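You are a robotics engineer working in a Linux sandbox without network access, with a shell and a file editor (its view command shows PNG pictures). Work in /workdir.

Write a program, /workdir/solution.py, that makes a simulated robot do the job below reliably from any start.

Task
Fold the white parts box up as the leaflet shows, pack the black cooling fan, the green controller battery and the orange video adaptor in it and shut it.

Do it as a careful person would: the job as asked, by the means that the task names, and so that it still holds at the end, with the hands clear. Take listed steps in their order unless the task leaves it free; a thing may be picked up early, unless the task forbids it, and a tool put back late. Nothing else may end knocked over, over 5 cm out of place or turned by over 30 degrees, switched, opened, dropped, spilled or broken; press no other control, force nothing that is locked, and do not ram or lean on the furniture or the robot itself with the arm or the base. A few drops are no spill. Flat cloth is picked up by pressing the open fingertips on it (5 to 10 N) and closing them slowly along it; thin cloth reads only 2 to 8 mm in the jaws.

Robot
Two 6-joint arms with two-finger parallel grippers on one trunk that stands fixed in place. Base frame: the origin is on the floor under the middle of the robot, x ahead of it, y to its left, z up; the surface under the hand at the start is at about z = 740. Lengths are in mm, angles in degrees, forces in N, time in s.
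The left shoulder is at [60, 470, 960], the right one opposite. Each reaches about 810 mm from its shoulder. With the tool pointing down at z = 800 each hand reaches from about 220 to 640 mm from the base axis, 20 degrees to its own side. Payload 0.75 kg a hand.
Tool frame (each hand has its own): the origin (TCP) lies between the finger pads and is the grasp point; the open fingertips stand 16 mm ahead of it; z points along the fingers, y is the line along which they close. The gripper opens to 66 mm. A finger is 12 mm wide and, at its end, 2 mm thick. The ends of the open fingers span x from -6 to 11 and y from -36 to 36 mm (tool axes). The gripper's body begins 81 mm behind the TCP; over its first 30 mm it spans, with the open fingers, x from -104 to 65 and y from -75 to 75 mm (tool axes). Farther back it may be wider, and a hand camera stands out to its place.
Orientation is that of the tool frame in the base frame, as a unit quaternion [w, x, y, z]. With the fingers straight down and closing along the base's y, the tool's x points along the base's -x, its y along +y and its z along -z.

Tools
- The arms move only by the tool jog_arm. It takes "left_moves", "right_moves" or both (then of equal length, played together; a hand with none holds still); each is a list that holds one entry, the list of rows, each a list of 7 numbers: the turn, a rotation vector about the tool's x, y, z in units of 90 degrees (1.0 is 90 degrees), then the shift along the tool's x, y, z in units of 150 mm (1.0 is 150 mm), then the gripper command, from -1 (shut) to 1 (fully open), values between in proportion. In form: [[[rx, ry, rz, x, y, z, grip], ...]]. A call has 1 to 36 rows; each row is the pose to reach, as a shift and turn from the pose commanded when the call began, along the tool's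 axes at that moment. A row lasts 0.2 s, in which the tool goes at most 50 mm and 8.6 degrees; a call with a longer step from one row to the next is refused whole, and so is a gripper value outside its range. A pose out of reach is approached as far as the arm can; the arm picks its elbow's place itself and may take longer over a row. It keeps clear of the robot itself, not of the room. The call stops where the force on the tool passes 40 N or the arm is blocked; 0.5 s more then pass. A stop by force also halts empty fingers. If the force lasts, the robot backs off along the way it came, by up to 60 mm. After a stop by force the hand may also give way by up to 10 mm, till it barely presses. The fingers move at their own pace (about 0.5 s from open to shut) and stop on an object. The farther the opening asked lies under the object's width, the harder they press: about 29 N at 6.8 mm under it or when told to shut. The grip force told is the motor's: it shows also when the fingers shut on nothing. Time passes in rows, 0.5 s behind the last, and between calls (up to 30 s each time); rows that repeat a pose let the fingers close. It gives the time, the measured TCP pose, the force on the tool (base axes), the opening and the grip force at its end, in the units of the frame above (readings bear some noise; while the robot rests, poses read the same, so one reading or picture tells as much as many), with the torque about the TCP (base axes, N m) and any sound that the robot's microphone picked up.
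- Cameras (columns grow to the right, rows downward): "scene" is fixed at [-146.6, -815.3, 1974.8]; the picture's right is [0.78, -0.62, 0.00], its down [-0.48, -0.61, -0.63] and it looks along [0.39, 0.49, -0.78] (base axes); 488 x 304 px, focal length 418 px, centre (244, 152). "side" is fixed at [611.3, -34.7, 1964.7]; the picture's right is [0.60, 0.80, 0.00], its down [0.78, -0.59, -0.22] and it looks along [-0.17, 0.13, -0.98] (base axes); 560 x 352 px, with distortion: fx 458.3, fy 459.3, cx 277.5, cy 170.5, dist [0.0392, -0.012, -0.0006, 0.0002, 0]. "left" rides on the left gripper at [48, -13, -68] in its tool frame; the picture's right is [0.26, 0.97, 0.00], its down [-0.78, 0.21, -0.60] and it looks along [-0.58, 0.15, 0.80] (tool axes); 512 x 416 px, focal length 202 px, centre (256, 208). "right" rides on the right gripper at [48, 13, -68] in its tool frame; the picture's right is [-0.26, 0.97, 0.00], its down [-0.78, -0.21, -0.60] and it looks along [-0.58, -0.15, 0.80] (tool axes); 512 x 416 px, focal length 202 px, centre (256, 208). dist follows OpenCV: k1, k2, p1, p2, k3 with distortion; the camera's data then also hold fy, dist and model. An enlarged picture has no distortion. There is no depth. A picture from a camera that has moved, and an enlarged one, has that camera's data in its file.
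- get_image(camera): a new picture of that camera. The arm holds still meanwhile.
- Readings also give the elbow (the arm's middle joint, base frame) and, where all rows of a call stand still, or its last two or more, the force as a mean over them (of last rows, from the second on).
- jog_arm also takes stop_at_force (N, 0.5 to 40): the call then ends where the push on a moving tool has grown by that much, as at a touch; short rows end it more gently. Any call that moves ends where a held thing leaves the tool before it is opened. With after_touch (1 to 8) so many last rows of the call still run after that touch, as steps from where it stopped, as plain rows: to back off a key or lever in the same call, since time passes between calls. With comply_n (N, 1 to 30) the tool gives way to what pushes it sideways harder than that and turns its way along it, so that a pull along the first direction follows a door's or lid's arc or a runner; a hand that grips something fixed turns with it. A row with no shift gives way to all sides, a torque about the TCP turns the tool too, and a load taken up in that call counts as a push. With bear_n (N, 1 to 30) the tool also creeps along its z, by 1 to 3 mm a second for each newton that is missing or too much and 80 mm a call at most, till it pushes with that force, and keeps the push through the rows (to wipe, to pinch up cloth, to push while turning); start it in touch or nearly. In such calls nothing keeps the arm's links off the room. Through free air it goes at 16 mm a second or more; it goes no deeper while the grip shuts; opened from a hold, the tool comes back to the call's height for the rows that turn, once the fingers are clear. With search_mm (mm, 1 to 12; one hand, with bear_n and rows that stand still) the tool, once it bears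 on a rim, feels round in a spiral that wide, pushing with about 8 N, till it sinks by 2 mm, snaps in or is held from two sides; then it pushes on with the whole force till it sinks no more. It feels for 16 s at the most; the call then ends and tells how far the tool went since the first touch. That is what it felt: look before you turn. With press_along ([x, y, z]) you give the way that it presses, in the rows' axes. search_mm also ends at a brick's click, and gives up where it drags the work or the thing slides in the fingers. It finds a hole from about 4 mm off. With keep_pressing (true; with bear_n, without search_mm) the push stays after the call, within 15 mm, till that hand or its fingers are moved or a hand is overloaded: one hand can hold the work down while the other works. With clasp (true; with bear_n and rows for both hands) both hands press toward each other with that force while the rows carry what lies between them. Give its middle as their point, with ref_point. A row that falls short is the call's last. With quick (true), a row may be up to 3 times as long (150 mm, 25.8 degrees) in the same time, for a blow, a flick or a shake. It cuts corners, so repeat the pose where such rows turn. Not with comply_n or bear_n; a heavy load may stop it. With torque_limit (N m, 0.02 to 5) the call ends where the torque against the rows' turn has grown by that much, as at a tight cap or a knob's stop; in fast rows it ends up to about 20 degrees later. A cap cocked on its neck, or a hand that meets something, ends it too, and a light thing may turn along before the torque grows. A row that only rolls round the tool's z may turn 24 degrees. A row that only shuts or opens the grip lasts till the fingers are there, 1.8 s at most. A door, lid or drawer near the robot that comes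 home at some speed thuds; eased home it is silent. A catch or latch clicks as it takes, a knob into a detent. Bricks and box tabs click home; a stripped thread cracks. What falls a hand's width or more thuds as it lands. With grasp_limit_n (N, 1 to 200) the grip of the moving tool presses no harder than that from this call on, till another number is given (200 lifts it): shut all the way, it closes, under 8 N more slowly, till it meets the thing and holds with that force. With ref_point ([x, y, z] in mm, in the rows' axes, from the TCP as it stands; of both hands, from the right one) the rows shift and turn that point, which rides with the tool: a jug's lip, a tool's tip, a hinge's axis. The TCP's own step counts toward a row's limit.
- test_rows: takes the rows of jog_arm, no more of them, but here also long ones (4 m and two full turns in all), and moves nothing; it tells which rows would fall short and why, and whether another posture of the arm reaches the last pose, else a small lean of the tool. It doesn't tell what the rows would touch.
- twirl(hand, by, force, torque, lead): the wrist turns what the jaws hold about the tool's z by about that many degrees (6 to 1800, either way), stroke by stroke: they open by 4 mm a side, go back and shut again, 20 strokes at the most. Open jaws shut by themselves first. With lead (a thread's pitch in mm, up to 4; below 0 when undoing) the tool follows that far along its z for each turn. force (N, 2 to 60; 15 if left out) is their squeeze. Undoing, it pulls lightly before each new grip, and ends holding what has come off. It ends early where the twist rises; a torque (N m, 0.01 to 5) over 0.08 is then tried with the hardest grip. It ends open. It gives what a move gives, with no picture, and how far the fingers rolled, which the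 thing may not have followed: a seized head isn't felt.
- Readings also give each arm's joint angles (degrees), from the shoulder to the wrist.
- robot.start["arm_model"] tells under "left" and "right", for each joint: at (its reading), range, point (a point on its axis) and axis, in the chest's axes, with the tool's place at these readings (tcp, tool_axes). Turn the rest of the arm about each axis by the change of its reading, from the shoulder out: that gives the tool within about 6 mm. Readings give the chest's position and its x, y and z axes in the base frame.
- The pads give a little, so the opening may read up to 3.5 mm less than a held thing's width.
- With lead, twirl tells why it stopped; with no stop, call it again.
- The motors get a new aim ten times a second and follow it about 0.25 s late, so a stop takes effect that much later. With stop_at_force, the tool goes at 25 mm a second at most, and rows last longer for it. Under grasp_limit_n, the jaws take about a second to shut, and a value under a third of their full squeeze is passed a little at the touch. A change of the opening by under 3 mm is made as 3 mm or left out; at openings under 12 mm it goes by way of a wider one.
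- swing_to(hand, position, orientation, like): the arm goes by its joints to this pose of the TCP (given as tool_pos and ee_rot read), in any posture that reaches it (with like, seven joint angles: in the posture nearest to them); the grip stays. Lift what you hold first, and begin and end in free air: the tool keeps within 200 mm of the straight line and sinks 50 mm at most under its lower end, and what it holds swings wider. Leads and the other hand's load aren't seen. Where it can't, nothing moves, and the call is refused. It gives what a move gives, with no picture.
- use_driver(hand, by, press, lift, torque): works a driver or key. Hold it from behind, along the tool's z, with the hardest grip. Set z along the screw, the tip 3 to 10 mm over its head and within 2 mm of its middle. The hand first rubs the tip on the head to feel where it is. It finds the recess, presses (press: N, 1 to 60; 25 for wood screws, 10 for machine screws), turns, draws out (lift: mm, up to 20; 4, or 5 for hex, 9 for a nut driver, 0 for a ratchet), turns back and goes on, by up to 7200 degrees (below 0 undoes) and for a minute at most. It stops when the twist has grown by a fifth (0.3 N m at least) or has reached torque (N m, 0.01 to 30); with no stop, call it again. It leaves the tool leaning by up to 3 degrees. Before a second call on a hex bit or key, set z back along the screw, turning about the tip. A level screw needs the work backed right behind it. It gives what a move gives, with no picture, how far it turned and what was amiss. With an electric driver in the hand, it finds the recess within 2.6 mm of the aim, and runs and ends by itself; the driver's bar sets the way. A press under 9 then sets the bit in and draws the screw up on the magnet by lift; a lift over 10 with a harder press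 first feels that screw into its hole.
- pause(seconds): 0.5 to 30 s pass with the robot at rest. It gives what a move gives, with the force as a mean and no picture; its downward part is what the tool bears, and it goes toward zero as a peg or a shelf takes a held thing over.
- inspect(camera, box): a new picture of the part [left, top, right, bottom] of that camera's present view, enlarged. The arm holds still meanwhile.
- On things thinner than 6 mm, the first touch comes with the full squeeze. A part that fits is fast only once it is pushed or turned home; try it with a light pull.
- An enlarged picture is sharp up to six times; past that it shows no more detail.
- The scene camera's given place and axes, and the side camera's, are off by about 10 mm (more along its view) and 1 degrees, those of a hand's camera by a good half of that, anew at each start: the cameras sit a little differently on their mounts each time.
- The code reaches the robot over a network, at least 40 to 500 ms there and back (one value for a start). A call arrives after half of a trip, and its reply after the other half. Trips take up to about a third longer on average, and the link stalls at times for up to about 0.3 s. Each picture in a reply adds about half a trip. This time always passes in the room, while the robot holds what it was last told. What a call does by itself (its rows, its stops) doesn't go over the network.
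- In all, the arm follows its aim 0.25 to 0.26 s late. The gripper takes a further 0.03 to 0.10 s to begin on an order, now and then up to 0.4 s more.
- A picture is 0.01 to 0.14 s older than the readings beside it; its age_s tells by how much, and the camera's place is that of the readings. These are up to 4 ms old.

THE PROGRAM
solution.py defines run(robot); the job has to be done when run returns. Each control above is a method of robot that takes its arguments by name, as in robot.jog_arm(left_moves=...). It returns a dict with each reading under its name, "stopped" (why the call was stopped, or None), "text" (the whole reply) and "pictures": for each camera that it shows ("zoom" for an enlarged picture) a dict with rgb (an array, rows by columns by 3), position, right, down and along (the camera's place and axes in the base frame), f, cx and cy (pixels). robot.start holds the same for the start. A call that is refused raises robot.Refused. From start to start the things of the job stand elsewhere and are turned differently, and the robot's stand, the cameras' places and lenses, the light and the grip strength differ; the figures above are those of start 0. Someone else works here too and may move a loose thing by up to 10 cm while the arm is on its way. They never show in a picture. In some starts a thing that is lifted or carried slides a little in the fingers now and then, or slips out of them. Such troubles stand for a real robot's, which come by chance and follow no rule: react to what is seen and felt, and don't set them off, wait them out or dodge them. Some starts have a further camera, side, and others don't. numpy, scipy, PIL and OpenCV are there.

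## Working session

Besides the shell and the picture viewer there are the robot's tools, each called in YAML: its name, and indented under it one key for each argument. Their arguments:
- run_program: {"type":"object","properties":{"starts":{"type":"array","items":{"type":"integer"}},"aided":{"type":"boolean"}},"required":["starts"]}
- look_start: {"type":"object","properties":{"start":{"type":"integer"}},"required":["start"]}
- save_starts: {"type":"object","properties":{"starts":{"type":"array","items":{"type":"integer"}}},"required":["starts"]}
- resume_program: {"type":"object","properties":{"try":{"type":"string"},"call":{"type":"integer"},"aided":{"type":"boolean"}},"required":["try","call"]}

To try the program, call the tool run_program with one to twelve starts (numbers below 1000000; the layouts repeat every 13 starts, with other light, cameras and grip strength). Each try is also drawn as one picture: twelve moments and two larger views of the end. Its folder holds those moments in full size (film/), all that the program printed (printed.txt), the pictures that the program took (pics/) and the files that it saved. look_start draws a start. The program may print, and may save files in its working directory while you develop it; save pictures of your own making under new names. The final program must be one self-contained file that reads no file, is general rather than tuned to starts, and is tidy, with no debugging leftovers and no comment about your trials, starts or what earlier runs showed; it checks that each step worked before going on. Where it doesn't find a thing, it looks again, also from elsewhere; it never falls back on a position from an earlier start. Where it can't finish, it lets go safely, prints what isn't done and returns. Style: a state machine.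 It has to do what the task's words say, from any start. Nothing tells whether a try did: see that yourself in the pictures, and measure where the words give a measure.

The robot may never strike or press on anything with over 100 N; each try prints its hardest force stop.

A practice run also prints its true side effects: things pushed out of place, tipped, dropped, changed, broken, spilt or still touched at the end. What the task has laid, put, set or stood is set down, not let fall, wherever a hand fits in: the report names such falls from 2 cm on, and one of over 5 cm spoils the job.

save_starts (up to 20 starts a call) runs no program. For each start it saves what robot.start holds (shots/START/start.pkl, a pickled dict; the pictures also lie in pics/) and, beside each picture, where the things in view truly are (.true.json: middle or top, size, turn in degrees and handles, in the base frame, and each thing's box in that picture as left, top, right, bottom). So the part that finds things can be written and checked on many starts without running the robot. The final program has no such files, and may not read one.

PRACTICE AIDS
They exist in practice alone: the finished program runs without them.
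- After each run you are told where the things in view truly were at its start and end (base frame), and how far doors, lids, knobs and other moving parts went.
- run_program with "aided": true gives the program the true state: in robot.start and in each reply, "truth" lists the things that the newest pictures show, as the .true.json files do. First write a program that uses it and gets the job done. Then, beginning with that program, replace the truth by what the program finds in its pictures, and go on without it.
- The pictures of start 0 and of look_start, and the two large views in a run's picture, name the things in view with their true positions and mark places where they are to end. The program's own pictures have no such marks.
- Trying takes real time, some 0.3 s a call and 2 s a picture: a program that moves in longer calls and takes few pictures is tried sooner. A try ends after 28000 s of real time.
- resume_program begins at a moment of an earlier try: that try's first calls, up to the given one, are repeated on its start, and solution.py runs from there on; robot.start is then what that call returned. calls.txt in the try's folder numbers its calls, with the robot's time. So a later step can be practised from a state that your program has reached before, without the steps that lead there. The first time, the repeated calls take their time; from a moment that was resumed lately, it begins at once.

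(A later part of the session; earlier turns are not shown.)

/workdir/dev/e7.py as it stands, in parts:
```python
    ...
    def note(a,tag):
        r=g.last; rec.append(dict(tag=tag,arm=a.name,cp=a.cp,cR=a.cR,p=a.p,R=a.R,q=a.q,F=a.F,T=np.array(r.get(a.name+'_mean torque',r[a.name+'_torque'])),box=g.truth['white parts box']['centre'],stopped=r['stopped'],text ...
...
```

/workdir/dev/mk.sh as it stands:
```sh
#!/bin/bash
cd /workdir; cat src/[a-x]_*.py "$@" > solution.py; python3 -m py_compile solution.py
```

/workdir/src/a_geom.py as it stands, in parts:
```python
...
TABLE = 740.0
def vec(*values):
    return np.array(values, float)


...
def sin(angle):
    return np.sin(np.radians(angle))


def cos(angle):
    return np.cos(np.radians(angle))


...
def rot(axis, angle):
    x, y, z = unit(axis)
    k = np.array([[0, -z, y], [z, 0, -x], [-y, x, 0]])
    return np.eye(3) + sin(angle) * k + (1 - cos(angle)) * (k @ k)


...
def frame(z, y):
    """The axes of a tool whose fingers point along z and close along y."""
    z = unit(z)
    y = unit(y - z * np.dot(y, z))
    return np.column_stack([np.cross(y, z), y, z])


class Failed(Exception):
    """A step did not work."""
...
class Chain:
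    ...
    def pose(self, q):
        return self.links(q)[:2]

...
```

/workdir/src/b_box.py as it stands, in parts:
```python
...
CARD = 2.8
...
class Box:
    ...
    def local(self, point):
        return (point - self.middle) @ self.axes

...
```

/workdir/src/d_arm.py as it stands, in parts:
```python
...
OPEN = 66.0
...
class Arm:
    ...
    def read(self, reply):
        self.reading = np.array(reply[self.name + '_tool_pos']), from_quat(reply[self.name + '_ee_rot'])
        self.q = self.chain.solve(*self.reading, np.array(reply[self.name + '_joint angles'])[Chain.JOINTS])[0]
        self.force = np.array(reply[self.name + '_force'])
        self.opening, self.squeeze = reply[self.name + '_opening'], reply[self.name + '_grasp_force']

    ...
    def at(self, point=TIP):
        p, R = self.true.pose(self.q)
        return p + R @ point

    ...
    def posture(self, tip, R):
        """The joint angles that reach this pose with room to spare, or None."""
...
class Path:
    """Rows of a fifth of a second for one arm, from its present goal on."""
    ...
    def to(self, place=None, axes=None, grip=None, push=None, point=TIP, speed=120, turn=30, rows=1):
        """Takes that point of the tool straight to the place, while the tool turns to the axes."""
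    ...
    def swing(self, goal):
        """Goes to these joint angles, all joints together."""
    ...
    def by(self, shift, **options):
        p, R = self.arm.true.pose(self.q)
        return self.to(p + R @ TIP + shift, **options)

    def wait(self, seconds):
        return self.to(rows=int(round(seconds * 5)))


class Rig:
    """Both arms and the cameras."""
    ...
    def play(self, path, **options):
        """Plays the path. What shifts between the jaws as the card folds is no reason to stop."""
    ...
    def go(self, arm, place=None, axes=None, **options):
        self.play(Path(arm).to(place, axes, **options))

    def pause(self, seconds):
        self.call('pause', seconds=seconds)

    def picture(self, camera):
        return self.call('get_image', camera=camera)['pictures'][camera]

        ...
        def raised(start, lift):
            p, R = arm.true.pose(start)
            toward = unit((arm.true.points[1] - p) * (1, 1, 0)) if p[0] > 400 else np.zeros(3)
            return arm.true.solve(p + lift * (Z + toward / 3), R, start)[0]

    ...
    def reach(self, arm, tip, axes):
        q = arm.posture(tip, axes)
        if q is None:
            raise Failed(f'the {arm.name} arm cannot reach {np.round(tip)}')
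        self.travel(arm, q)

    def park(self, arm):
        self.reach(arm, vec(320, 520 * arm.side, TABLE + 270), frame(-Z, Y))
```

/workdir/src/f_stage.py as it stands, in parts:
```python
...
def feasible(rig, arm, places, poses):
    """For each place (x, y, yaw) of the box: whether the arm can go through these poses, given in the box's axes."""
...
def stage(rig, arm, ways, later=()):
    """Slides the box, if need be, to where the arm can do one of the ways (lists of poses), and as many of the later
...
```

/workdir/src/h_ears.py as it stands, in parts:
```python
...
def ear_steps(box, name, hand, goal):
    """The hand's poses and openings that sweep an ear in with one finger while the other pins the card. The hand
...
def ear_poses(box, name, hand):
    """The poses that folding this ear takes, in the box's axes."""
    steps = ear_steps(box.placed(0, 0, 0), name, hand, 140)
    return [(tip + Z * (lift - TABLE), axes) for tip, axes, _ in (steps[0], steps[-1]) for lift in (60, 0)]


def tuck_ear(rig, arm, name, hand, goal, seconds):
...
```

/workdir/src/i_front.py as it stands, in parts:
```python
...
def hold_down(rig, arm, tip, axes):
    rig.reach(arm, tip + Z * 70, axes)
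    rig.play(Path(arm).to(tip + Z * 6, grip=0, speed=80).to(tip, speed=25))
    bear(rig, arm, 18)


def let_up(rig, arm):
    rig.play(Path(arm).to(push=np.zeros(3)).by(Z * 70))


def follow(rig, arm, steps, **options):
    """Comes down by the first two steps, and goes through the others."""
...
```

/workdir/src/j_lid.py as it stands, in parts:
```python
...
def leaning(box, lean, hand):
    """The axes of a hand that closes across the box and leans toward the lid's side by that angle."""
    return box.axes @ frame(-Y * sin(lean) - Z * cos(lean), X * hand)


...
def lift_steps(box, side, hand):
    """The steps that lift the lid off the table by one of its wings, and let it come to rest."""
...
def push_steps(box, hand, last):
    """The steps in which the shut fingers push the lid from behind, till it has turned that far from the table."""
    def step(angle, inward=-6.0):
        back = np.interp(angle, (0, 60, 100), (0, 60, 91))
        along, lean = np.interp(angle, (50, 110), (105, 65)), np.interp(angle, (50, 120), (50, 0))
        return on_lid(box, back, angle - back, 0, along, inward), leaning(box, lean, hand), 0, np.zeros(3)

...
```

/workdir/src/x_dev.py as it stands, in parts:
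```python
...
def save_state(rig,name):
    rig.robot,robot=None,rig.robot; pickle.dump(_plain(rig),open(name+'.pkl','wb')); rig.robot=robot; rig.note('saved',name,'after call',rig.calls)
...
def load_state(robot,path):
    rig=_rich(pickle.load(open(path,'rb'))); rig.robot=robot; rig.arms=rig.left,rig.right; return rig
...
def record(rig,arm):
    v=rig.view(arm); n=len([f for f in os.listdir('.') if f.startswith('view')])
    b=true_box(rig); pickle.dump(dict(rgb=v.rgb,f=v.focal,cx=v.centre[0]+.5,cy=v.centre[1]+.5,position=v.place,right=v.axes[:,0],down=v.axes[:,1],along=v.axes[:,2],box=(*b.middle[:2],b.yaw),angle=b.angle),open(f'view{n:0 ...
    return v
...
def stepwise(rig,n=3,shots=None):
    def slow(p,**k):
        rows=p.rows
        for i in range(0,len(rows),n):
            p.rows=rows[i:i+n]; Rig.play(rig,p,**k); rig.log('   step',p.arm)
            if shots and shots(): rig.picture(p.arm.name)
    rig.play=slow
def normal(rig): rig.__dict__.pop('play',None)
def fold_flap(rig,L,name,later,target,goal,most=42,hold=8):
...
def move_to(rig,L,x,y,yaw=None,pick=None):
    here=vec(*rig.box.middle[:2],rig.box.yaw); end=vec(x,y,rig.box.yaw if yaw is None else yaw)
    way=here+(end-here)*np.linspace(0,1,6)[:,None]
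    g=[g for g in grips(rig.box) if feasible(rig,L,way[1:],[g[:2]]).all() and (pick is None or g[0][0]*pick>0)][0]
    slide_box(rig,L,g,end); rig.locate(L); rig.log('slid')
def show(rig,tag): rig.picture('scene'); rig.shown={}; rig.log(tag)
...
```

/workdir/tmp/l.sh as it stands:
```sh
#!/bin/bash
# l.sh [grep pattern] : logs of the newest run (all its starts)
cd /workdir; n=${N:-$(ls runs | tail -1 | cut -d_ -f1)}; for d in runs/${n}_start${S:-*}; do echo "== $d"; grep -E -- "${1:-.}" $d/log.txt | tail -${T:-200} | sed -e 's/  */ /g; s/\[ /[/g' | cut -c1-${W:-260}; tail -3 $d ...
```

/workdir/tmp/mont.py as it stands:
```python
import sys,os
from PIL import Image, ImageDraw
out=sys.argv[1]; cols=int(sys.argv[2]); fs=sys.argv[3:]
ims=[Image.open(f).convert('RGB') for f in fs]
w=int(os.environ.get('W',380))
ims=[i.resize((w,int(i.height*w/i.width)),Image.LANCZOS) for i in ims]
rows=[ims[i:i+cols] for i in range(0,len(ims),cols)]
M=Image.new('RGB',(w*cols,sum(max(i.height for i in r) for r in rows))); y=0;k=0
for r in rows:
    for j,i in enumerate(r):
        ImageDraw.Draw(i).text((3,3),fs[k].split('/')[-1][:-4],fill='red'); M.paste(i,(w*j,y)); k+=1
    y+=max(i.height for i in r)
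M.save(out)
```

View /workdir/runs/077_start1/film.png

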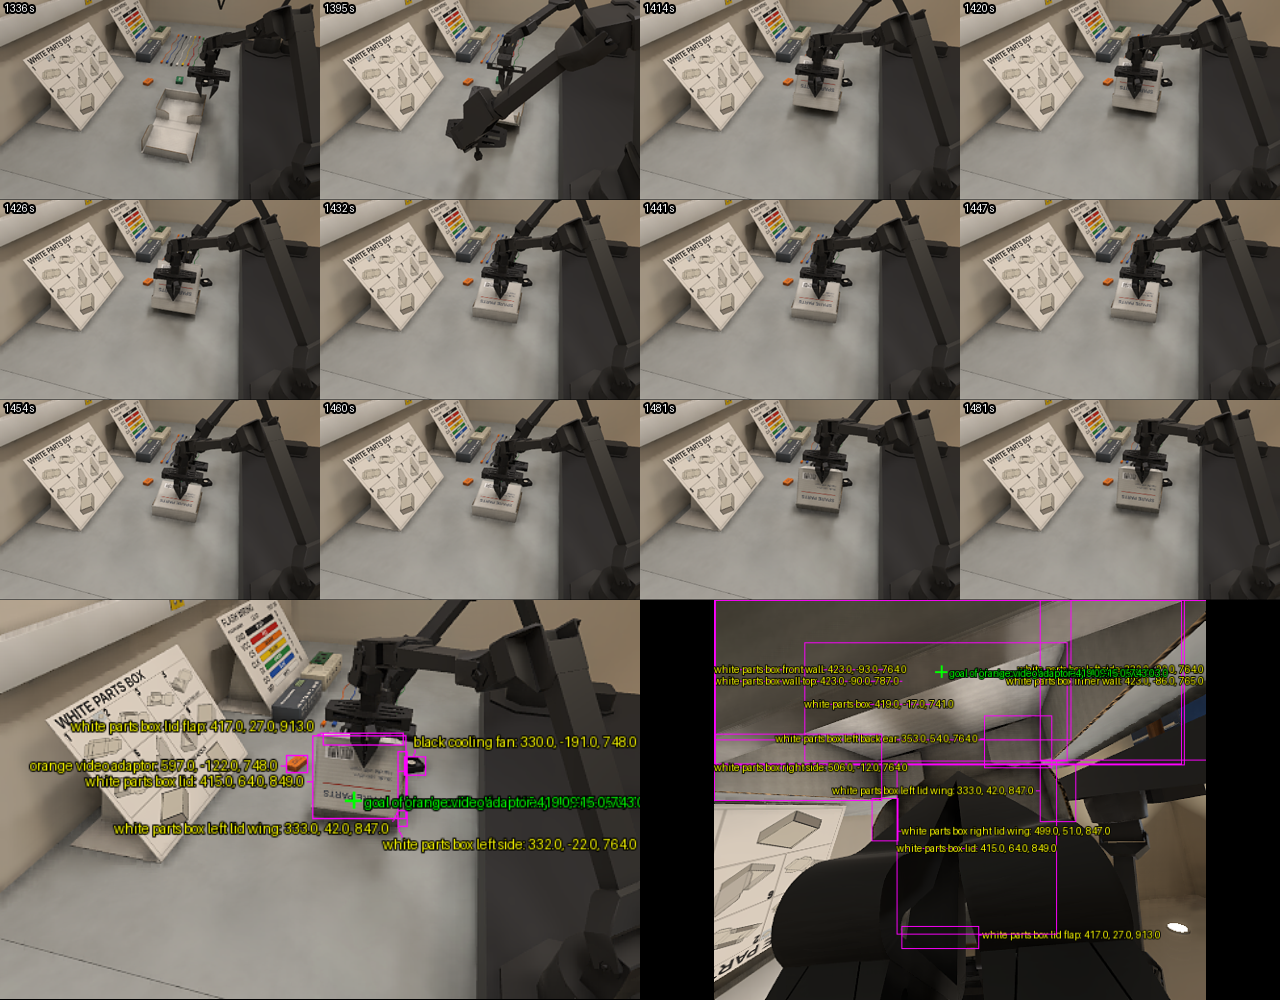

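```bash
cd /workdir; cat > src/k_pack.py <<'EOF'


# ---------------------------------------------------------------- the things to pack

HEIGHT = 16.0
THINGS = {  # name: length, width, place in the box (u, v), the most that the hand may lean there
    'fan': (50, 50, (0, -28), 20),
    'battery': (54, 34, (-36, 33), 30),
    'adaptor': (61, 32, (36, 33), 30),
}


class Item:
    """A thing to pack, with its length along the yaw."""

    def __init__(self, name, x, y, yaw, floor=0.0):
        self.name, self.middle, self.yaw = name, vec(x, y, TABLE + floor), yaw
        self.length, self.width, self.slot, self.most_lean = THINGS[name]

    def turns(self):
        """The yaws under which it looks the same."""
        return self.yaw + np.arange(0, 360, 90 if self.length == self.width else 180)


def holding(middle, yaw, lean, hand):
    """The pose of a hand that holds a thing across its width and leans back along its length."""
    along = rot(Z, yaw) @ X
    axes = frame(along * sin(lean) - Z * cos(lean), np.cross(Z, along) * hand)
    return middle + Z * (3 + 4 * sin(abs(lean))) + along * 4 * sin(lean), axes


def take(rig, arm, item, tip, axes):
    """Grips the thing and lifts it just off the table."""
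    opening = min(OPEN, item.width + 20)
    rig.play(Path(arm).to(tip + Z * 30, axes, grip=opening).to(tip, speed=50).wait(0.2))
    rig.play(Path(arm).to(grip=0).wait(0.6).by(Z * 12, speed=50), grasp_limit_n=20)
    rig.log('taken', arm)
    if abs(arm.opening - item.width + 1.5) > 4:
        raise Failed(f'the {item.name} is not in the hand')


def set_down(rig, arm, item, tip, axes):
    """Lowers the thing till it stands, and takes the hand away."""
    rig.play(Path(arm).to(tip + Z * 6, axes, speed=70).to(tip - Z, speed=25).wait(0.2))
    rig.log('down', arm)
    rig.play(Path(arm).to(grip=item.width + 9).wait(0.6).by(Z * 70, speed=90))
EOF
cat > dev/f15.py <<'EOF'
NAMES={'fan':'black cooling fan','battery':'green controller battery','adaptor':'orange video adaptor'}
def true_item(rig,name):
    t=rig.truth[NAMES[name]]; return Item(name,*(vec(*t['centre'][:2])+rig.shift[:2]),t['yaw'])
def can(rig,arm,pose,stretch=550):
    return feasible(rig,arm,np.zeros((1,3)),[(pose[0]-Z*TABLE,pose[1]),(pose[0]+Z*(60-TABLE),pose[1])])[0]
@guarded
def run(robot):
    global STRETCH
    STRETCH=572; Rig.far_limit=700
    rig=load_state(robot,'/workdir/runs/076_start1/raised.pkl'); L,R=rig.arms; rig.park(L); rig.locate(R); show(rig,'start')
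    for name in('battery','adaptor','fan'):
        rig.picture('scene'); it=true_item(rig,name); b=rig.box
        opts=[]
        for lean in range(0,it.most_lean+1,10):
            for hand in(1,-1):
                put=holding(b.at(*it.slot,CARD),b.yaw+90,lean,hand)
                for yaw in it.turns():
                    get=holding(it.middle,yaw,lean,hand)
                    if can(rig,R,put) and can(rig,R,get): opts.append((lean+np.abs(R.posture(*put)-R.posture(*get)).max()/20,lean,hand,get,put))
        if not opts: rig.note('no way',name); continue
        _,lean,hand,get,put=min(opts,key=lambda o:o[0]); rig.note(name,lean,hand)
        rig.reach(R,get[0]+Z*80,get[1]); record(rig,R); take(rig,R,it,*get)
        rig.play(Path(R).by(Z*55).swing(R.posture(put[0]+Z*62,put[1]))); record(rig,R)
        set_down(rig,R,it,*put); rig.locate(R); rig.note(b.local(true_item(rig,name).middle),rig.truth[NAMES[name]])
    show(rig,'packed'); save_state(rig,'packed')
EOF
dev/mk.sh dev/f15.py
```

```text
(no output)
```

resume_program:
  try: "076_start1"
  call: 720
  aided: true

```text
start 1: the program ran to its end; ended at 1434 s after 28 calls; force stops 0; side effects: none; picture: runs/078_start1/film.png
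truly, at the start (base frame, mm): white parts box middle [445.0, 85.0, 741.0], turned 8.0 degrees; black cooling fan middle [330.0, -191.0, 748.0], turned -58.0 degrees; white parts box inside top [445.0, 86.0, 743.0], turned 8.0 degrees; green controller battery middle [455.0, -177.0, 748.0], turned 96.0 degrees; orange video adaptor middle [597.0, -122.0, 748.0], turned -104.0 degrees; white parts box left side middle [337.0, 69.0, 741.0], turned to 0.0 degrees (shut 90.0, open 0.0); white parts box left back ear middle [323.0, 167.0, 741.0], turned to 0.0 degrees (shut 90.0, open 0.0); white parts box left front ear middle [351.0, -32.0, 741.0], turned to -0.0 degrees (shut 90.0, open 0.0); white parts box back wall middle [431.0, 183.0, 741.0], turned to -0.0 degrees (shut 90.0, open 0.0); white parts box front wall middle [459.0, -14.0, 741.0], turned to -0.0 degrees (shut 90.0, open 0.0); white parts box wall top middle [463.0, -39.0, 741.0], turned to -0.0 degrees (shut 90.0, open 0.0); white parts box left lid wing middle [319.0, 265.0, 741.0], turned to 0.0 degrees (shut 90.0, open 0.0); white parts box inner wall middle [466.0, -65.0, 741.0], turned to 0.0 degrees (shut 90.0, open 0.0); white parts box lid middle [418.0, 276.0, 741.0], turned to 0.0 degrees (shut 90.0, open 0.0); white parts box right side middle [553.0, 100.0, 741.0], turned to 0.0 degrees (shut 90.0, open 0.0); white parts box right back ear middle [539.0, 198.0, 741.0], turned to 0.0 degrees (shut 90.0, open 0.0)
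truly, at the end (base frame, mm): white parts box middle [400.0, 56.0, 741.0], turned 0.0 degrees; black cooling fan middle [398.0, 30.0, 751.0], turned -90.0 degrees; white parts box inside top [400.0, 58.0, 743.0], turned 0.0 degrees; green controller battery middle [362.0, 90.0, 751.0], turned 90.0 degrees; orange video adaptor middle [597.0, -122.0, 748.0], turned -104.0 degrees; white parts box wall top middle [400.0, -18.0, 787.0], turned to 81.4 degrees (shut 90.0, open 0.0); white parts box inner wall middle [400.0, -14.0, 765.0], turned to 97.6 degrees (shut 90.0, open 0.0); white parts box front wall middle [400.0, -21.0, 764.0], turned to 89.4 degrees (shut 90.0, open 0.0); white parts box left side middle [313.0, 56.0, 764.0], turned to 88.9 degrees (shut 90.0, open 0.0); white parts box right side middle [487.0, 56.0, 764.0], turned to 88.7 degrees (shut 90.0, open 0.0); white parts box left back ear middle [338.0, 131.0, 764.0], turned to 84.8 degrees (shut 90.0, open 0.0); white parts box right back ear middle [462.0, 132.0, 764.0], turned to 84.6 degrees (shut 90.0, open 0.0); white parts box back wall middle [400.0, 149.0, 757.0], turned to 41.5 degrees (shut 90.0, open 0.0); white parts box lid middle [400.0, 220.0, 819.0], turned to 0.3 degrees (shut 90.0, open 0.0); white parts box left lid wing middle [317.0, 210.0, 834.0], turned to 87.6 degrees (shut 90.0, open 0.0); white parts box right lid wing middle [484.0, 211.0, 834.0], turned to 83.6 degrees (shut 90.0, open 0.0)
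truly, parts that move: white parts box left side turns from 90 (shut) to 0 (open) degrees: 0 at the start, 0 to 88.9 on the way, 88.9 at the end; white parts box left back ear turns from 90 (shut) to 0 (open) degrees: 0 at the start, 0 to 84.8 on the way, 84.8 at the end; white parts box left front ear turns from 90 (shut) to 0 (open) degrees: -0 at the start, -0 to 89.6 on the way, 89.6 at the end; white parts box back wall turns from 90 (shut) to 0 (open) degrees: -0 at the start, -0 to 41.5 on the way, 41.5 at the end; white parts box front wall turns from 90 (shut) to 0 (open) degrees: -0 at the start, -0 to 89.4 on the way, 89.4 at the end; white parts box wall top turns from 90 (shut) to 0 (open) degrees: -0 at the start, -0 to 81.4 on the way, 81.4 at the end; white parts box left lid wing turns from 90 (shut) to 0 (open) degrees: 0 at the start, 0 to 87.6 on the way, 87.6 at the end; white parts box inner wall turns from 90 (shut) to 0 (open) degrees: 0 at the start, 0 to 97.6 on the way, 97.6 at the end
```

```bash
cd /workdir; W=190 tmp/l.sh
```

```text
== runs/078_start1
1398s #724 start: [400, 56, 741] 0 side+=89 side-=89 back ear+=85 back ear-=85 front=89 top=81 inner=98 back=42 wing+=84 wing-=88
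1398s battery 20 -1
1409s #729 taken: [400, 56, 741] 0 flap=88 | r e[-3.4 -2.6 -4.4] F[4 2 -7] w33.3 g17.0
1415s #732 down: [400, 56, 741] 0 front ear-=90 | r e[-2.1 1. -0.5] F[2 3 5] w33.3 g17.2
1417s [-38.2 33.8 0. ] {'name': 'green controller battery', 'centre': [362.0, 90.0, 751.0], 'size': [54.0, 34.0, 16.0], 'yaw': 90.0, 'tilt': 0, 'foot_top_z': [743.0, 759.0]}
1417s no way adaptor
1417s fan 10 -1
1425s #741 taken: [400, 56, 741] 0 | r e[-3.3 -3.2 -2.4] F[0 0 -8] w49.1 g17.4
1430s #744 down: [400, 56, 741] 0 | r e[-1.9 0.3 -0. ] F[-2 -3 7] w49.1 g17.1
1433s [-1.9 -26. 0. ] {'name': 'black cooling fan', 'centre': [398.0, 30.0, 751.0], 'size': [50.0, 50.0, 16.0], 'yaw': -90.0, 'tilt': 0, 'foot_top_z': [743.0, 759.0]}
1433s #748 packed: [400, 56, 741] 0 side+=89 side-=89 back ear+=85 back ear-=85 front=89 top=81 inner=98 back=42 wing+=84 wing-=88
1433s saved packed after call 748
```

```bash
cd /workdir; sed -i 's/np.interp(angle, (50, 120), (50, 0))/np.interp(angle, (50, 120), (50, 20))/' src/j_lid.py; cat > dev/f14.py <<'EOF'
@guarded
def run(robot):
    rig=load_state(robot,'/workdir/runs/078_start1/packed.pkl'); L,R=rig.arms; rig.locate(R); show(rig,'start'); b=rig.box
    ax=leaning(b,-45,1); rig.reach(R,b.at(0,-100,80),ax); rig.play(Path(R).to(b.at(0,-90,33),grip=0).to(b.at(0,-81,33),speed=30))
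    steps=push_steps(rig.box,-1,126)
    stepwise(rig,9); follow(rig,L,steps,grasp_limit_n=200); normal(rig); rig.log('126',L)
    for T in range(132,167,5):
        rig.go(L,*push_steps(b,-1,T)[-1][:2],rows=3); rig.pause(0.5); rig.locate(R); rig.log(f'{T}',L)
    save_state(rig,'low')
    rig.play(Path(R).to(b.at(0,-86,58),speed=40).to(b.at(0,-74,58),speed=20).wait(0.4)); rig.locate(R); rig.log('at flap',R)
    for v in(-70,-66):
        rig.go(R,b.at(0,v,58),rows=3); rig.pause(.5); rig.locate(R); rig.log(f'v {v}',R)
    for T in range(165,184,3):
        rig.go(L,*push_steps(b,-1,T)[-1][:2],rows=3); rig.pause(0.5); rig.locate(R); rig.log(f'{T}',L)
        if T==171: rig.play(Path(R).by(b.axes@Y*-25))
    rig.play(Path(L).to(push=-8*Z).wait(1)); show(rig,'pressed'); save_state(rig,'pressed'); rig.pause(5)
    rig.play(Path(L).to(push=np.zeros(3)).by(Z*80,speed=40)); rig.locate(R); show(rig,'free'); rig.pause(10); rig.locate(R); show(rig,'later')
EOF
dev/mk.sh dev/f14.py
```

```text
(no output)
```

resume_program:
  try: "078_start1"
  call: 748
  aided: true

```text
start 1: the program ran to its end; ended at 1529 s after 90 calls; force stops 0; side effects: parts box lid is still touched; picture: runs/079_start1/film.png
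truly, at the start (base frame, mm): white parts box middle [445.0, 85.0, 741.0], turned 8.0 degrees; black cooling fan middle [330.0, -191.0, 748.0], turned -58.0 degrees; white parts box inside top [445.0, 86.0, 743.0], turned 8.0 degrees; green controller battery middle [455.0, -177.0, 748.0], turned 96.0 degrees; orange video adaptor middle [597.0, -122.0, 748.0], turned -104.0 degrees; white parts box left side middle [337.0, 69.0, 741.0], turned to 0.0 degrees (shut 90.0, open 0.0); white parts box left back ear middle [323.0, 167.0, 741.0], turned to 0.0 degrees (shut 90.0, open 0.0); white parts box left front ear middle [351.0, -32.0, 741.0], turned to -0.0 degrees (shut 90.0, open 0.0); white parts box back wall middle [431.0, 183.0, 741.0], turned to -0.0 degrees (shut 90.0, open 0.0); white parts box front wall middle [459.0, -14.0, 741.0], turned to -0.0 degrees (shut 90.0, open 0.0); white parts box wall top middle [463.0, -39.0, 741.0], turned to -0.0 degrees (shut 90.0, open 0.0); white parts box left lid wing middle [319.0, 265.0, 741.0], turned to 0.0 degrees (shut 90.0, open 0.0); white parts box inner wall middle [466.0, -65.0, 741.0], turned to 0.0 degrees (shut 90.0, open 0.0); white parts box lid middle [418.0, 276.0, 741.0], turned to 0.0 degrees (shut 90.0, open 0.0); white parts box right side middle [553.0, 100.0, 741.0], turned to 0.0 degrees (shut 90.0, open 0.0); white parts box right back ear middle [539.0, 198.0, 741.0], turned to 0.0 degrees (shut 90.0, open 0.0)
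truly, at the end (base frame, mm): white parts box middle [401.0, 51.0, 741.0], turned 0.0 degrees; black cooling fan middle [398.0, 23.0, 751.0], turned -90.0 degrees; white parts box inside top [401.0, 52.0, 743.0], turned 0.0 degrees; green controller battery middle [364.0, 86.0, 751.0], turned 90.0 degrees; orange video adaptor middle [597.0, -122.0, 748.0], turned -104.0 degrees; white parts box wall top middle [401.0, -23.0, 787.0], turned to 81.3 degrees (shut 90.0, open 0.0); white parts box lid flap middle [401.0, 29.0, 878.0], turned to 87.9 degrees (shut 90.0, open 0.0); white parts box lid middle [401.0, 92.0, 837.0], turned to 59.5 degrees (shut 90.0, open 0.0); white parts box front wall middle [401.0, -26.0, 764.0], turned to 89.4 degrees (shut 90.0, open 0.0); white parts box inner wall middle [401.0, -19.0, 765.0], turned to 97.7 degrees (shut 90.0, open 0.0); white parts box left lid wing middle [319.0, 78.0, 828.0], turned to 87.6 degrees (shut 90.0, open 0.0); white parts box right lid wing middle [485.0, 76.0, 828.0], turned to 85.2 degrees (shut 90.0, open 0.0); white parts box back wall middle [402.0, 134.0, 763.0], turned to 73.3 degrees (shut 90.0, open 0.0); white parts box left side middle [314.0, 51.0, 764.0], turned to 89.4 degrees (shut 90.0, open 0.0); white parts box right side middle [488.0, 50.0, 764.0], turned to 89.4 degrees (shut 90.0, open 0.0); white parts box right back ear middle [463.0, 124.0, 764.0], turned to 88.3 degrees (shut 90.0, open 0.0)
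truly, parts that move: white parts box left side turns from 90 (shut) to 0 (open) degrees: 0 at the start, 0 to 89.4 on the way, 89.4 at the end; white parts box left back ear turns from 90 (shut) to 0 (open) degrees: 0 at the start, 0 to 90.1 on the way, 88.3 at the end; white parts box left front ear turns from 90 (shut) to 0 (open) degrees: -0 at the start, -0 to -0 on the way, -0 at the end; white parts box back wall turns from 90 (shut) to 0 (open) degrees: -0 at the start, -0 to 90.6 on the way, 73.3 at the end; white parts box front wall turns from 90 (shut) to 0 (open) degrees: -0 at the start, -0 to 89.4 on the way, 89.4 at the end; white parts box wall top turns from 90 (shut) to 0 (open) degrees: -0 at the start, -0 to 81.4 on the way, 81.3 at the end; white parts box left lid wing turns from 90 (shut) to 0 (open) degrees: 0 at the start, 0 to 87.6 on the way, 87.6 at the end; white parts box inner wall turns from 90 (shut) to 0 (open) degrees: 0 at the start, 0 to 97.7 on the way, 97.7 at the end
```

```bash
cd /workdir; W=190 tmp/l.sh '#|saved|!!'
```

```text
== runs/079_start1
1433s #751 start: [400, 56, 741] 0 side+=89 side-=89 back ear+=85 back ear-=85 front=89 top=81 inner=98 back=42 wing+=84 wing-=88
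1441s #754 step: [401, 57, 741] 0 flap=88 | l e[-0.9 0.4 -0.8] F[1 1 3] w0.0 g0.2
1443s #755 step: [401, 57, 741] 1 | l e[-1.1 0. -0.9] F[1 1 4] w0.0 g0.0
1445s #756 step: [401, 57, 741] 1 | l e[-1.6 0.5 -0.4] F[2 0 4] w0.0 g0.1
1448s #757 step: [401, 57, 741] 1 back ear+=88 back=67 lid=2 | l e[0.9 1.7 0.8] F[1 1 -5] w0.0 g0.0
1451s #758 step: [401, 57, 741] 1 back ear+=90 back ear-=90 back=91 lid=11 | l e[3. 4.3 -0.5] F[-7 7 0] w0.0 g0.0
1452s #759 step: [402, 56, 741] 0 lid=32 | l e[3.4 5.8 -0.4] F[-8 9 1] w0.0 g0.0
1452s #759 126: [402, 56, 741] 0 | l e[3.4 5.8 -0.4] F[-8 9 1] w0.0 g0.0
1455s #763 132: [402, 56, 742] 0 lid=39 | l e[3.6 4.8 -0.9] F[-7 8 3] w0.0 g0.0
1458s #767 137: [402, 56, 741] 0 lid=44 | l e[3.9 4.9 -1.1] F[-6 7 3] w0.0 g0.1
1461s #771 142: [402, 56, 741] 0 lid=49 | l e[3.7 4.9 -0.6] F[-6 9 3] w0.0 g0.1
1464s #775 147: [402, 56, 741] 0 lid=54 wing+=86 | l e[3.9 4.3 -0.6] F[-7 7 4] w0.0 g0.1
1467s #779 152: [402, 56, 741] 0 lid=60 | l e[4.2 3.1 -1. ] F[-8 9 2] w0.0 g0.3
1470s #783 157: [402, 56, 741] 0 lid=63 | l e[4.3 3.8 0.9] F[-5 7 4] w0.0 g0.0
1473s #787 162: [402, 56, 741] 0 lid=68 | l e[4.1 3.3 1.1] F[-6 7 3] w0.0 g0.0
1473s saved low after call 787
1476s #790 at flap: [402, 55, 741] 0 | r e[-0.1 -0.6 -1.1] F[-6 -5 3] w0.0 g15.9
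1479s #794 v -70: [402, 55, 741] 0 flap=92 | r e[1. -2.1 -2. ] F[-7 -8 4] w0.0 g15.4
1482s #798 v -66: [402, 54, 741] 0 flap=97 | r e[1.4 -3.2 -2.9] F[-7 -8 2] w0.0 g16.1
1485s #802 165: [403, 52, 741] -1 flap=101 | l e[5.4 0.6 4.6] F[-2 5 8] w0.0 g0.2
1488s #806 168: [404, 51, 741] -1 | l e[6. 0.1 7.4] F[-6 8 11] w0.0 g0.1
1492s #810 171: [403, 51, 741] -1 lid=75 flap=108 | l e[5.1 -0.8 5. ] F[-2 2 5] w0.0 g0.0
1496s #815 174: [403, 51, 741] 0 lid=78 flap=96 | l e[5. -1.1 4.7] F[-1 3 6] w0.0 g0.1
1499s #819 177: [403, 51, 741] 0 lid=84 flap=94 | l e[3.8 -0.9 3. ] F[-4 6 5] w0.0 g0.1
1502s #823 180: [403, 50, 741] 0 lid=86 | l e[4. -2.1 3.6] F[0 0 6] w0.0 g0.0
1505s #827 183: [403, 51, 741] 0 lid=90 flap=91 | l e[3.6 -1.5 3.9] F[2 -1 6] w0.0 g0.0
1508s #829 pressed: [402, 51, 741] 0 side+=89 back ear+=90 back ear-=90 front=89 top=81 inner=98 back=90 lid=92 wing+=88 wing-=88 flap=88
1508s saved pressed after call 829
1516s #834 free: [401, 51, 741] 0 side-=89 back ear+=88 back ear-=88 front=89 top=81 inner=98 back=74 lid=60 wing+=86 wing-=88 flap=88
1528s #838 later: [401, 51, 741] 0 side+=89 side-=89 back ear+=88 front=89 top=81 inner=98 back=73 lid=60 wing+=85 wing-=88 flap=88
```

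```bash
cd /workdir; sed -i 's/np.interp(angle, (50, 120), (50, 20))/np.interp(angle, (50, 120), (50, 35))/; s/leaning(box, lean, hand), 0, np.zeros(3)/leaning(box, lean, hand), 50, np.zeros(3)/' src/j_lid.py
python3 - <<'EOF'
s=open('/workdir/dev/f15.py').read()
a=s.index('@guarded'); head=s[:a]
body=s[s.index("    for name in('battery'"):]
open('/workdir/dev/f16.py','w').write(head+'''@guarded
def run(robot):
    global STRETCH
    rig=load_state(robot,'/workdir/runs/073_start1/flap1.pkl'); L,R=rig.arms; rig.locate(L); show(rig,'start')
    names=['back ear+','back ear-']
    for i,name in enumerate(names):
        hand=(1,-1)[stage(rig,L,[ear_poses(rig.box,name,h) for h in(1,-1)],[[ear_poses(rig.box,n,h) for h in(1,-1)] for n in names[i+1:]])]
        tip,axes,w=ear_steps(rig.box,name,hand,140)[0]; rig.reach(L,tip+Z*80,axes); rig.locate(L)
        tuck_ear(rig,L,name,hand,144,1); rig.locate(L)
    fold_flap(rig,L,'wing-',[],83,146,42,1)
    move_to(rig,L,390,40,0)
    steps=lift_steps(rig.box,-1,1); rig.reach(L,*steps[0][:2]); rig.locate(L)
    hold_down(rig,R,rig.box.at(0,-15,CARD),leaning(rig.box,-25,-1)); rig.log('held',R); rig.locate(L); steps=lift_steps(rig.box,-1,1)
    follow(rig,L,steps,grasp_limit_n=8); rig.locate(L); show(rig,'lifted')
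    steps=push_steps(rig.box,-1,102)
    follow(rig,L,steps,grasp_limit_n=200); rig.pause(1); show(rig,'up')
    p=Path(L)
    for s in steps[-2:2:-1]: p.to(*s[:2])
    rig.play(p.to(*steps[1][:2]).to(*steps[0][:2])); let_up(rig,R); rig.locate(R); show(rig,'raised'); save_state(rig,'raised')
    STRETCH=572; Rig.far_limit=700; rig.park(L)
'''+body)
EOF
dev/mk.sh dev/f16.py
```

```text
(no output)
```

resume_program:
  try: "073_start1"
  call: 611
  aided: true

```text
start 1: the program ran to its end; ended at 1387 s after 98 calls; force stops 0; side effects: none; picture: runs/080_start1/film.png
truly, at the start (base frame, mm): white parts box middle [445.0, 85.0, 741.0], turned 8.0 degrees; black cooling fan middle [330.0, -191.0, 748.0], turned -58.0 degrees; white parts box inside top [445.0, 86.0, 743.0], turned 8.0 degrees; green controller battery middle [455.0, -177.0, 748.0], turned 96.0 degrees; orange video adaptor middle [597.0, -122.0, 748.0], turned -104.0 degrees; white parts box left side middle [337.0, 69.0, 741.0], turned to 0.0 degrees (shut 90.0, open 0.0); white parts box left back ear middle [323.0, 167.0, 741.0], turned to 0.0 degrees (shut 90.0, open 0.0); white parts box left front ear middle [351.0, -32.0, 741.0], turned to -0.0 degrees (shut 90.0, open 0.0); white parts box back wall middle [431.0, 183.0, 741.0], turned to -0.0 degrees (shut 90.0, open 0.0); white parts box front wall middle [459.0, -14.0, 741.0], turned to -0.0 degrees (shut 90.0, open 0.0); white parts box wall top middle [463.0, -39.0, 741.0], turned to -0.0 degrees (shut 90.0, open 0.0); white parts box left lid wing middle [319.0, 265.0, 741.0], turned to 0.0 degrees (shut 90.0, open 0.0); white parts box inner wall middle [466.0, -65.0, 741.0], turned to 0.0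 degrees (shut 90.0, open 0.0); white parts box lid middle [418.0, 276.0, 741.0], turned to 0.0 degrees (shut 90.0, open 0.0); white parts box right side middle [553.0, 100.0, 741.0], turned to 0.0 degrees (shut 90.0, open 0.0); white parts box right back ear middle [539.0, 198.0, 741.0], turned to 0.0 degrees (shut 90.0, open 0.0)
truly, at the end (base frame, mm): white parts box middle [387.0, 46.0, 741.0], turned 1.0 degrees; black cooling fan middle [387.0, 20.0, 751.0], turned -89.0 degrees; white parts box inside top [387.0, 48.0, 743.0], turned 1.0 degrees; green controller battery middle [348.0, 80.0, 751.0], turned 91.0 degrees; orange video adaptor middle [422.0, 80.0, 751.0], turned -89.0 degrees; white parts box wall top middle [388.0, -28.0, 787.0], turned to 80.9 degrees (shut 90.0, open 0.0); white parts box inner wall middle [388.0, -24.0, 765.0], turned to 98.1 degrees (shut 90.0, open 0.0); white parts box front wall middle [388.0, -31.0, 764.0], turned to 89.4 degrees (shut 90.0, open 0.0); white parts box left front ear middle [330.0, -29.0, 765.0], turned to 89.7 degrees (shut 90.0, open 0.0); white parts box right side middle [474.0, 47.0, 764.0], turned to 88.6 degrees (shut 90.0, open 0.0); white parts box left side middle [300.0, 44.0, 764.0], turned to 88.6 degrees (shut 90.0, open 0.0); white parts box right back ear middle [447.0, 123.0, 765.0], turned to 83.3 degrees (shut 90.0, open 0.0); white parts box left back ear middle [324.0, 121.0, 765.0], turned to 83.4 degrees (shut 90.0, open 0.0); white parts box back wall middle [385.0, 141.0, 755.0], turned to 35.5 degrees (shut 90.0, open 0.0); white parts box lid middle [384.0, 208.0, 820.0], turned to 11.0 degrees (shut 90.0, open 0.0); white parts box right lid wing middle [468.0, 200.0,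 833.0], turned to 83.6 degrees (shut 90.0, open 0.0)
truly, parts that move: white parts box left side turns from 90 (shut) to 0 (open) degrees: 0 at the start, 0 to 89 on the way, 88.6 at the end; white parts box left back ear turns from 90 (shut) to 0 (open) degrees: 0 at the start, 0 to 140 on the way, 83.4 at the end; white parts box left front ear turns from 90 (shut) to 0 (open) degrees: -0 at the start, -0 to 89.7 on the way, 89.7 at the end; white parts box back wall turns from 90 (shut) to 0 (open) degrees: -0 at the start, -0.8 to 81.4 on the way, 35.5 at the end; white parts box front wall turns from 90 (shut) to 0 (open) degrees: -0 at the start, -0 to 89.4 on the way, 89.4 at the end; white parts box wall top turns from 90 (shut) to 0 (open) degrees: -0 at the start, -0 to 81.7 on the way, 80.9 at the end; white parts box left lid wing turns from 90 (shut) to 0 (open) degrees: 0 at the start, 0 to 144.1 on the way, 84.1 at the end; white parts box inner wall turns from 90 (shut) to 0 (open) degrees: 0 at the start, 0 to 98.1 on the way, 98.1 at the end
```

```bash
cd /workdir; W=170 tmp/l.sh '#|saved|!!'
```

```text
== runs/080_start1
1219s #614 start: [412, 58, 742] 2 side+=89 side-=89 back ear+=67 back ear-=75 top=82 wing+=84 wing-=78 flap=58
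1231s #618 swept: [413, 58, 741] 2 front ear+=90 back ear+=140 front=89 inner=97 | l e[-4. 1.7 -2. ] F[-10 9 14] w48.6 g1.8
1233s #619 held: [413, 58, 741] 2 | l e[-3.9 1.5 -2. ] F[-10 8 14] w48.8 g1.1
1236s #620 released: [413, 58, 742] 2 back ear+=79 | l e[0.9 0.8 1.2] F[2 -1 -6] w24.7 g0.0
1246s #626 swept: [414, 59, 741] 3 back ear-=140 | l e[3. 3.8 -1.3] F[-3 6 18] w47.9 g0.0
1248s #627 held: [414, 59, 741] 3 | l e[3.1 3.8 -1.3] F[-3 7 18] w47.9 g0.1
1250s #628 released: [408, 58, 742] 3 back ear-=81 | l e[-0.7 -0.4 0.2] F[0 0 -6] w27.4 g0.1
1255s #633 --- wing- 1 at 78: [408, 58, 742] 3 
1259s #635 nudged: [409, 58, 741] 2 | l e[-0.7 0.3 -0.6] F[-7 4 3] w50.9 g0.3
1266s #638 folded: [410, 59, 742] 2 wing-=144 | l e[-1.3 1.8 -0.6] F[-12 3 10] w24.1 g0.0
1272s #640 released: [412, 59, 742] 2 wing-=84 | l e[0.3 -0.3 -0.7] F[1 0 -6] w66.1 g0.1
1272s saved wing-0 after call 641
1273s #644 --- wing- 1 at 84: [412, 59, 742] 2 
1285s #649 slid: [387, 44, 741] 1 front ear-=90
1296s #655 held: [387, 45, 741] 1 | r e[-1.4 1.8 0.6] F[-3 -3 19] w0.0 g22.7
1310s #664 lifted: [387, 46, 741] 1 side+=89 side-=89 front ear-=90 back ear+=79 back ear-=81 front=89 top=81 inner=98 back=16 lid=7 wing-=84
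1326s #669 up: [387, 47, 741] 1 side+=89 side-=89 front ear-=90 front=89 top=81 inner=98 back=81 lid=25 wing+=84 wing-=84 flap=58
1332s #674 raised: [387, 46, 741] 1 side+=89 side-=89 front ear-=90 back ear+=83 back ear-=83 front=89 top=81 inner=98 back=36 lid=11 flap=58
1332s saved raised after call 674
1344s #680 taken: [387, 46, 741] 1 | r e[-1.8 -1.6 -2.3] F[9 4 -8] w33.1 g18.7
1349s #683 down: [387, 46, 741] 1 wing+=84 wing-=84 | r e[-2.8 1. 0.6] F[-3 -4 6] w33.1 g17.9
1363s #691 taken: [387, 46, 741] 1 front ear+=90 | r e[1.1 -1.7 -3.1] F[18 8 -8] w31.1 g17.2
1369s #694 down: [387, 46, 741] 1 | r e[-0.3 3. 2.7] F[-10 -11 6] w31.1 g17.2
1379s #702 taken: [387, 46, 741] 1 | r e[-2.1 -1.9 -1.9] F[4 4 -7] w49.1 g17.1
1384s #705 down: [387, 46, 741] 1 | r e[-1.2 0.7 1. ] F[0 1 6] w49.1 g16.5
1386s #709 packed: [387, 46, 741] 1 side+=89 side-=89 front ear-=90 back ear+=83 back ear-=83 front=89 top=81 inner=98 back=36 lid=11 wing+=84
1386s saved packed after call 709
```

```bash
cd /workdir; cat > dev/f14.py <<'EOF'
@guarded
def run(robot):
    rig=load_state(robot,'/workdir/runs/080_start1/packed.pkl'); L,R=rig.arms; rig.locate(R); show(rig,'start'); b=rig.box
    ax=leaning(b,-45,1); rig.reach(R,b.at(0,-100,80),ax); rig.play(Path(R).to(b.at(0,-90,30),grip=50).to(b.at(0,-82,30),speed=30))
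    steps=push_steps(rig.box,-1,126)
    follow(rig,L,steps,grasp_limit_n=200); rig.log('126',L)
    for T in (134,142,150,156,161):
        rig.go(L,*push_steps(b,-1,T)[-1][:2],rows=3); rig.pause(0.5); rig.locate(R); rig.log(f'{T}',L)
    save_state(rig,'low')
    rig.play(Path(R).to(b.at(0,-105,35),speed=60).to(b.at(0,-105,51),leaning(b,-13,1))); rig.locate(R); rig.log('at flap',R)
    for v in(-92,-84,-77,-71):
        rig.go(R,b.at(0,v,51),speed=20); rig.pause(.5); rig.locate(R); rig.log(f'v {v}',R)
    rig.play(Path(R).to(b.at(0,-71,48),rows=2).to(push=-8*Z)); rig.log('pinned',R)
    for T in (165,169,173,177,181,184):
        rig.go(L,*push_steps(b,-1,T)[-1][:2],rows=3); rig.pause(0.5); rig.locate(R); rig.log(f'{T}',L)
        if T==173: rig.play(Path(R).to(push=np.zeros(3)).by(b.axes@vec(0,-6,3)).by(b.axes@Y*-40))
    rig.play(Path(L).to(push=-8*Z).wait(1)); show(rig,'pressed'); save_state(rig,'pressed'); rig.pause(5)
    rig.play(Path(L).to(push=np.zeros(3)).by(Z*80,speed=40)); rig.locate(R); show(rig,'free'); rig.pause(20); rig.locate(R); show(rig,'later')
EOF
dev/mk.sh dev/f14.py
```

```text
(no output)
```

resume_program:
  try: "080_start1"
  call: 709
  aided: true

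```text
start 1: the program ran to its end; ended at 1487 s after 84 calls; force stops 0; side effects: none; picture: runs/081_start1/film.png
truly, at the start (base frame, mm): white parts box middle [445.0, 85.0, 741.0], turned 8.0 degrees; black cooling fan middle [330.0, -191.0, 748.0], turned -58.0 degrees; white parts box inside top [445.0, 86.0, 743.0], turned 8.0 degrees; green controller battery middle [455.0, -177.0, 748.0], turned 96.0 degrees; orange video adaptor middle [597.0, -122.0, 748.0], turned -104.0 degrees; white parts box left side middle [337.0, 69.0, 741.0], turned to 0.0 degrees (shut 90.0, open 0.0); white parts box left back ear middle [323.0, 167.0, 741.0], turned to 0.0 degrees (shut 90.0, open 0.0); white parts box left front ear middle [351.0, -32.0, 741.0], turned to -0.0 degrees (shut 90.0, open 0.0); white parts box back wall middle [431.0, 183.0, 741.0], turned to -0.0 degrees (shut 90.0, open 0.0); white parts box front wall middle [459.0, -14.0, 741.0], turned to -0.0 degrees (shut 90.0, open 0.0); white parts box wall top middle [463.0, -39.0, 741.0], turned to -0.0 degrees (shut 90.0, open 0.0); white parts box left lid wing middle [319.0, 265.0, 741.0], turned to 0.0 degrees (shut 90.0, open 0.0); white parts box inner wall middle [466.0, -65.0, 741.0], turned to 0.0 degrees (shut 90.0, open 0.0); white parts box lid middle [418.0, 276.0, 741.0], turned to 0.0 degrees (shut 90.0, open 0.0); white parts box right side middle [553.0, 100.0, 741.0], turned to 0.0 degrees (shut 90.0, open 0.0); white parts box right back ear middle [539.0, 198.0, 741.0], turned to 0.0 degrees (shut 90.0, open 0.0)
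truly, at the end (base frame, mm): white parts box middle [392.0, 39.0, 741.0], turned 2.0 degrees; black cooling fan middle [392.0, 13.0, 751.0], turned -88.0 degrees; white parts box inside top [391.0, 40.0, 743.0], turned 2.0 degrees; green controller battery middle [353.0, 73.0, 751.0], turned 92.0 degrees; orange video adaptor middle [427.0, 73.0, 751.0], turned -88.0 degrees; white parts box wall top middle [394.0, -35.0, 787.0], turned to 80.8 degrees (shut 90.0, open 0.0); white parts box lid middle [391.0, 67.0, 830.0], turned to 61.7 degrees (shut 90.0, open 0.0); white parts box front wall middle [394.0, -38.0, 764.0], turned to 89.4 degrees (shut 90.0, open 0.0); white parts box inner wall middle [394.0, -31.0, 765.0], turned to 98.1 degrees (shut 90.0, open 0.0); white parts box lid flap middle [393.0, -7.0, 874.0], turned to 40.5 degrees (shut 90.0, open 0.0); white parts box left lid wing middle [308.0, 52.0, 819.0], turned to 86.3 degrees (shut 90.0, open 0.0); white parts box right lid wing middle [474.0, 57.0, 819.0], turned to 86.3 degrees (shut 90.0, open 0.0); white parts box back wall middle [389.0, 119.0, 764.0], turned to 79.9 degrees (shut 90.0, open 0.0); white parts box left back ear middle [328.0, 111.0, 764.0], turned to 88.7 degrees (shut 90.0, open 0.0); white parts box right back ear middle [451.0, 114.0, 764.0], turned to 88.7 degrees (shut 90.0, open 0.0); white parts box left side middle [305.0, 36.0, 764.0], turned to 88.9 degrees (shut 90.0, open 0.0)
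truly, parts that move: white parts box left side turns from 90 (shut) to 0 (open) degrees: 0 at the start, 0 to 89 on the way, 88.9 at the end; white parts box left back ear turns from 90 (shut) to 0 (open) degrees: 0 at the start, 0 to 140 on the way, 88.7 at the end; white parts box left front ear turns from 90 (shut) to 0 (open) degrees: -0 at the start, -0 to -0 on the way, -0 at the end; white parts box back wall turns from 90 (shut) to 0 (open) degrees: -0 at the start, -0.1 to 90.6 on the way, 79.9 at the end; white parts box front wall turns from 90 (shut) to 0 (open) degrees: -0 at the start, -0 to 90.5 on the way, 89.4 at the end; white parts box wall top turns from 90 (shut) to 0 (open) degrees: -0 at the start, -0 to 81.5 on the way, 80.8 at the end; white parts box left lid wing turns from 90 (shut) to 0 (open) degrees: 0 at the start, 0 to 144.1 on the way, 86.3 at the end; white parts box inner wall turns from 90 (shut) to 0 (open) degrees: 0 at the start, 0 to 98.1 on the way, 98.1 at the end
```

```bash
cd /workdir; W=190 tmp/l.sh '#|saved|!!'
```

```text
== runs/081_start1
1386s #712 start: [387, 46, 741] 1 side+=89 side-=89 back ear+=83 back ear-=83 front=89 top=81 inner=98 back=36 lid=11 wing+=84 wing-=84
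1403s #717 126: [387, 45, 741] 1 back ear+=90 back ear-=90 back=91 lid=32 flap=58 | l e[1.9 2.5 0.1] F[-9 7 3] w50.6 g0.8
1405s #721 134: [387, 45, 741] 1 lid=40 | l e[2.3 2.5 0.3] F[-5 7 3] w50.6 g0.4
1408s #725 142: [388, 45, 741] 1 lid=48 | l e[2.3 1.7 0.3] F[-6 5 4] w50.6 g0.6
1411s #729 150: [388, 45, 741] 1 lid=56 wing+=86 wing-=86 | l e[2.4 1.9 1.1] F[-5 7 5] w50.6 g0.7
1414s #733 156: [388, 45, 741] 1 lid=63 | l e[2.6 1.6 0.9] F[-6 5 5] w50.6 g0.2
1418s #737 161: [388, 45, 741] 1 lid=68 | l e[2.4 1.4 1.1] F[-5 6 6] w50.6 g0.7
1418s saved low after call 737
1420s #740 at flap: [388, 44, 741] 1 | r e[-1.1 0.8 -0.6] F[-8 -8 3] w50.0 g0.0
1424s #744 v -92: [388, 44, 741] 1 | r e[0.7 -1.5 -0.4] F[-8 -9 2] w50.0 g0.4
1427s #748 v -84: [388, 44, 741] 1 flap=66 | r e[1.6 -6.4 -3.1] F[-8 -12 1] w50.0 g0.4
1430s #752 v -77: [389, 44, 741] 1 flap=77 | r e[3.6 -8. -4.5] F[-9 -14 0] w50.0 g0.3
1432s #756 v -71: [390, 44, 741] 1 flap=84 | r e[4.7 -10.7 -5.3] F[-9 -14 0] w50.2 g0.3
1434s #757 pinned: [390, 44, 741] 1 flap=86 | r e[5.5 -9.4 -2.5] F[-7 -12 8] w50.0 g0.6
1437s #761 165: [390, 44, 741] 1 | l e[5.3 2. 6.9] F[-6 11 12] w50.9 g1.6 || e[5.6 -9.5 -2.6] F[-5 -10 8]
1440s #765 169: [391, 44, 741] 1 lid=72 flap=88 | l e[5.3 1.3 6.9] F[-7 9 11] w50.8 g1.0 || e[5.8 -9.4 -2.6] F[-5 -11 10]
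1443s #769 173: [391, 43, 741] 1 lid=74 flap=90 | l e[6.2 1.1 9.1] F[-8 12 17] w51.3 g1.8 || e[5.9 -9.4 -2.6] F[-4 -9 10]
1447s #774 177: [392, 42, 741] 1 lid=84 flap=49 | l e[4.8 -0.5 4. ] F[-4 6 8] w50.6 g0.4
1450s #778 181: [392, 42, 741] 1 flap=39 | l e[5.2 -1.2 7. ] F[-4 6 10] w50.6 g0.5
1453s #782 184: [392, 40, 741] 1 lid=86 flap=34 | l e[5.5 -2.7 10. ] F[-4 4 13] w50.6 g0.4
1456s #784 pressed: [392, 40, 741] 1 side+=89 side-=89 back ear+=90 back ear-=90 front=89 top=81 back=91 lid=86 wing+=87 wing-=87 flap=27
1456s saved pressed after call 784
1465s #789 free: [392, 39, 741] 2 side-=89 back ear+=89 back ear-=89 front=89 top=81 inner=98 back=82 lid=64 wing+=86 wing-=86 flap=40
1486s #793 later: [392, 39, 741] 2 side-=89 back ear+=89 back ear-=89 front=89 top=81 inner=98 back=80 lid=62 wing+=86 wing-=86 flap=40
```

```bash
cd /workdir; ls runs/081_start1/pics | grep right.png | tr '\n' ' '; cd runs/081_start1/pics; f=$(ls *right.png); W=420 python3 /workdir/tmp/mont.py /workdir/tmp/m.png 3 $(echo "$f" | sed -n '6p;7p;9p;11p;13p;14p')
```

```text
778_right.png 788_right.png 792_right.png 796_right.png 800_right.png 804_right.png 807_right.png 811_right.png 815_right.png 819_right.png 823_right.png 828_right.png 832_right.png 836_right.png 841_right.png 845_right.png 849_right.png 855_right.png 859_right.png 
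```

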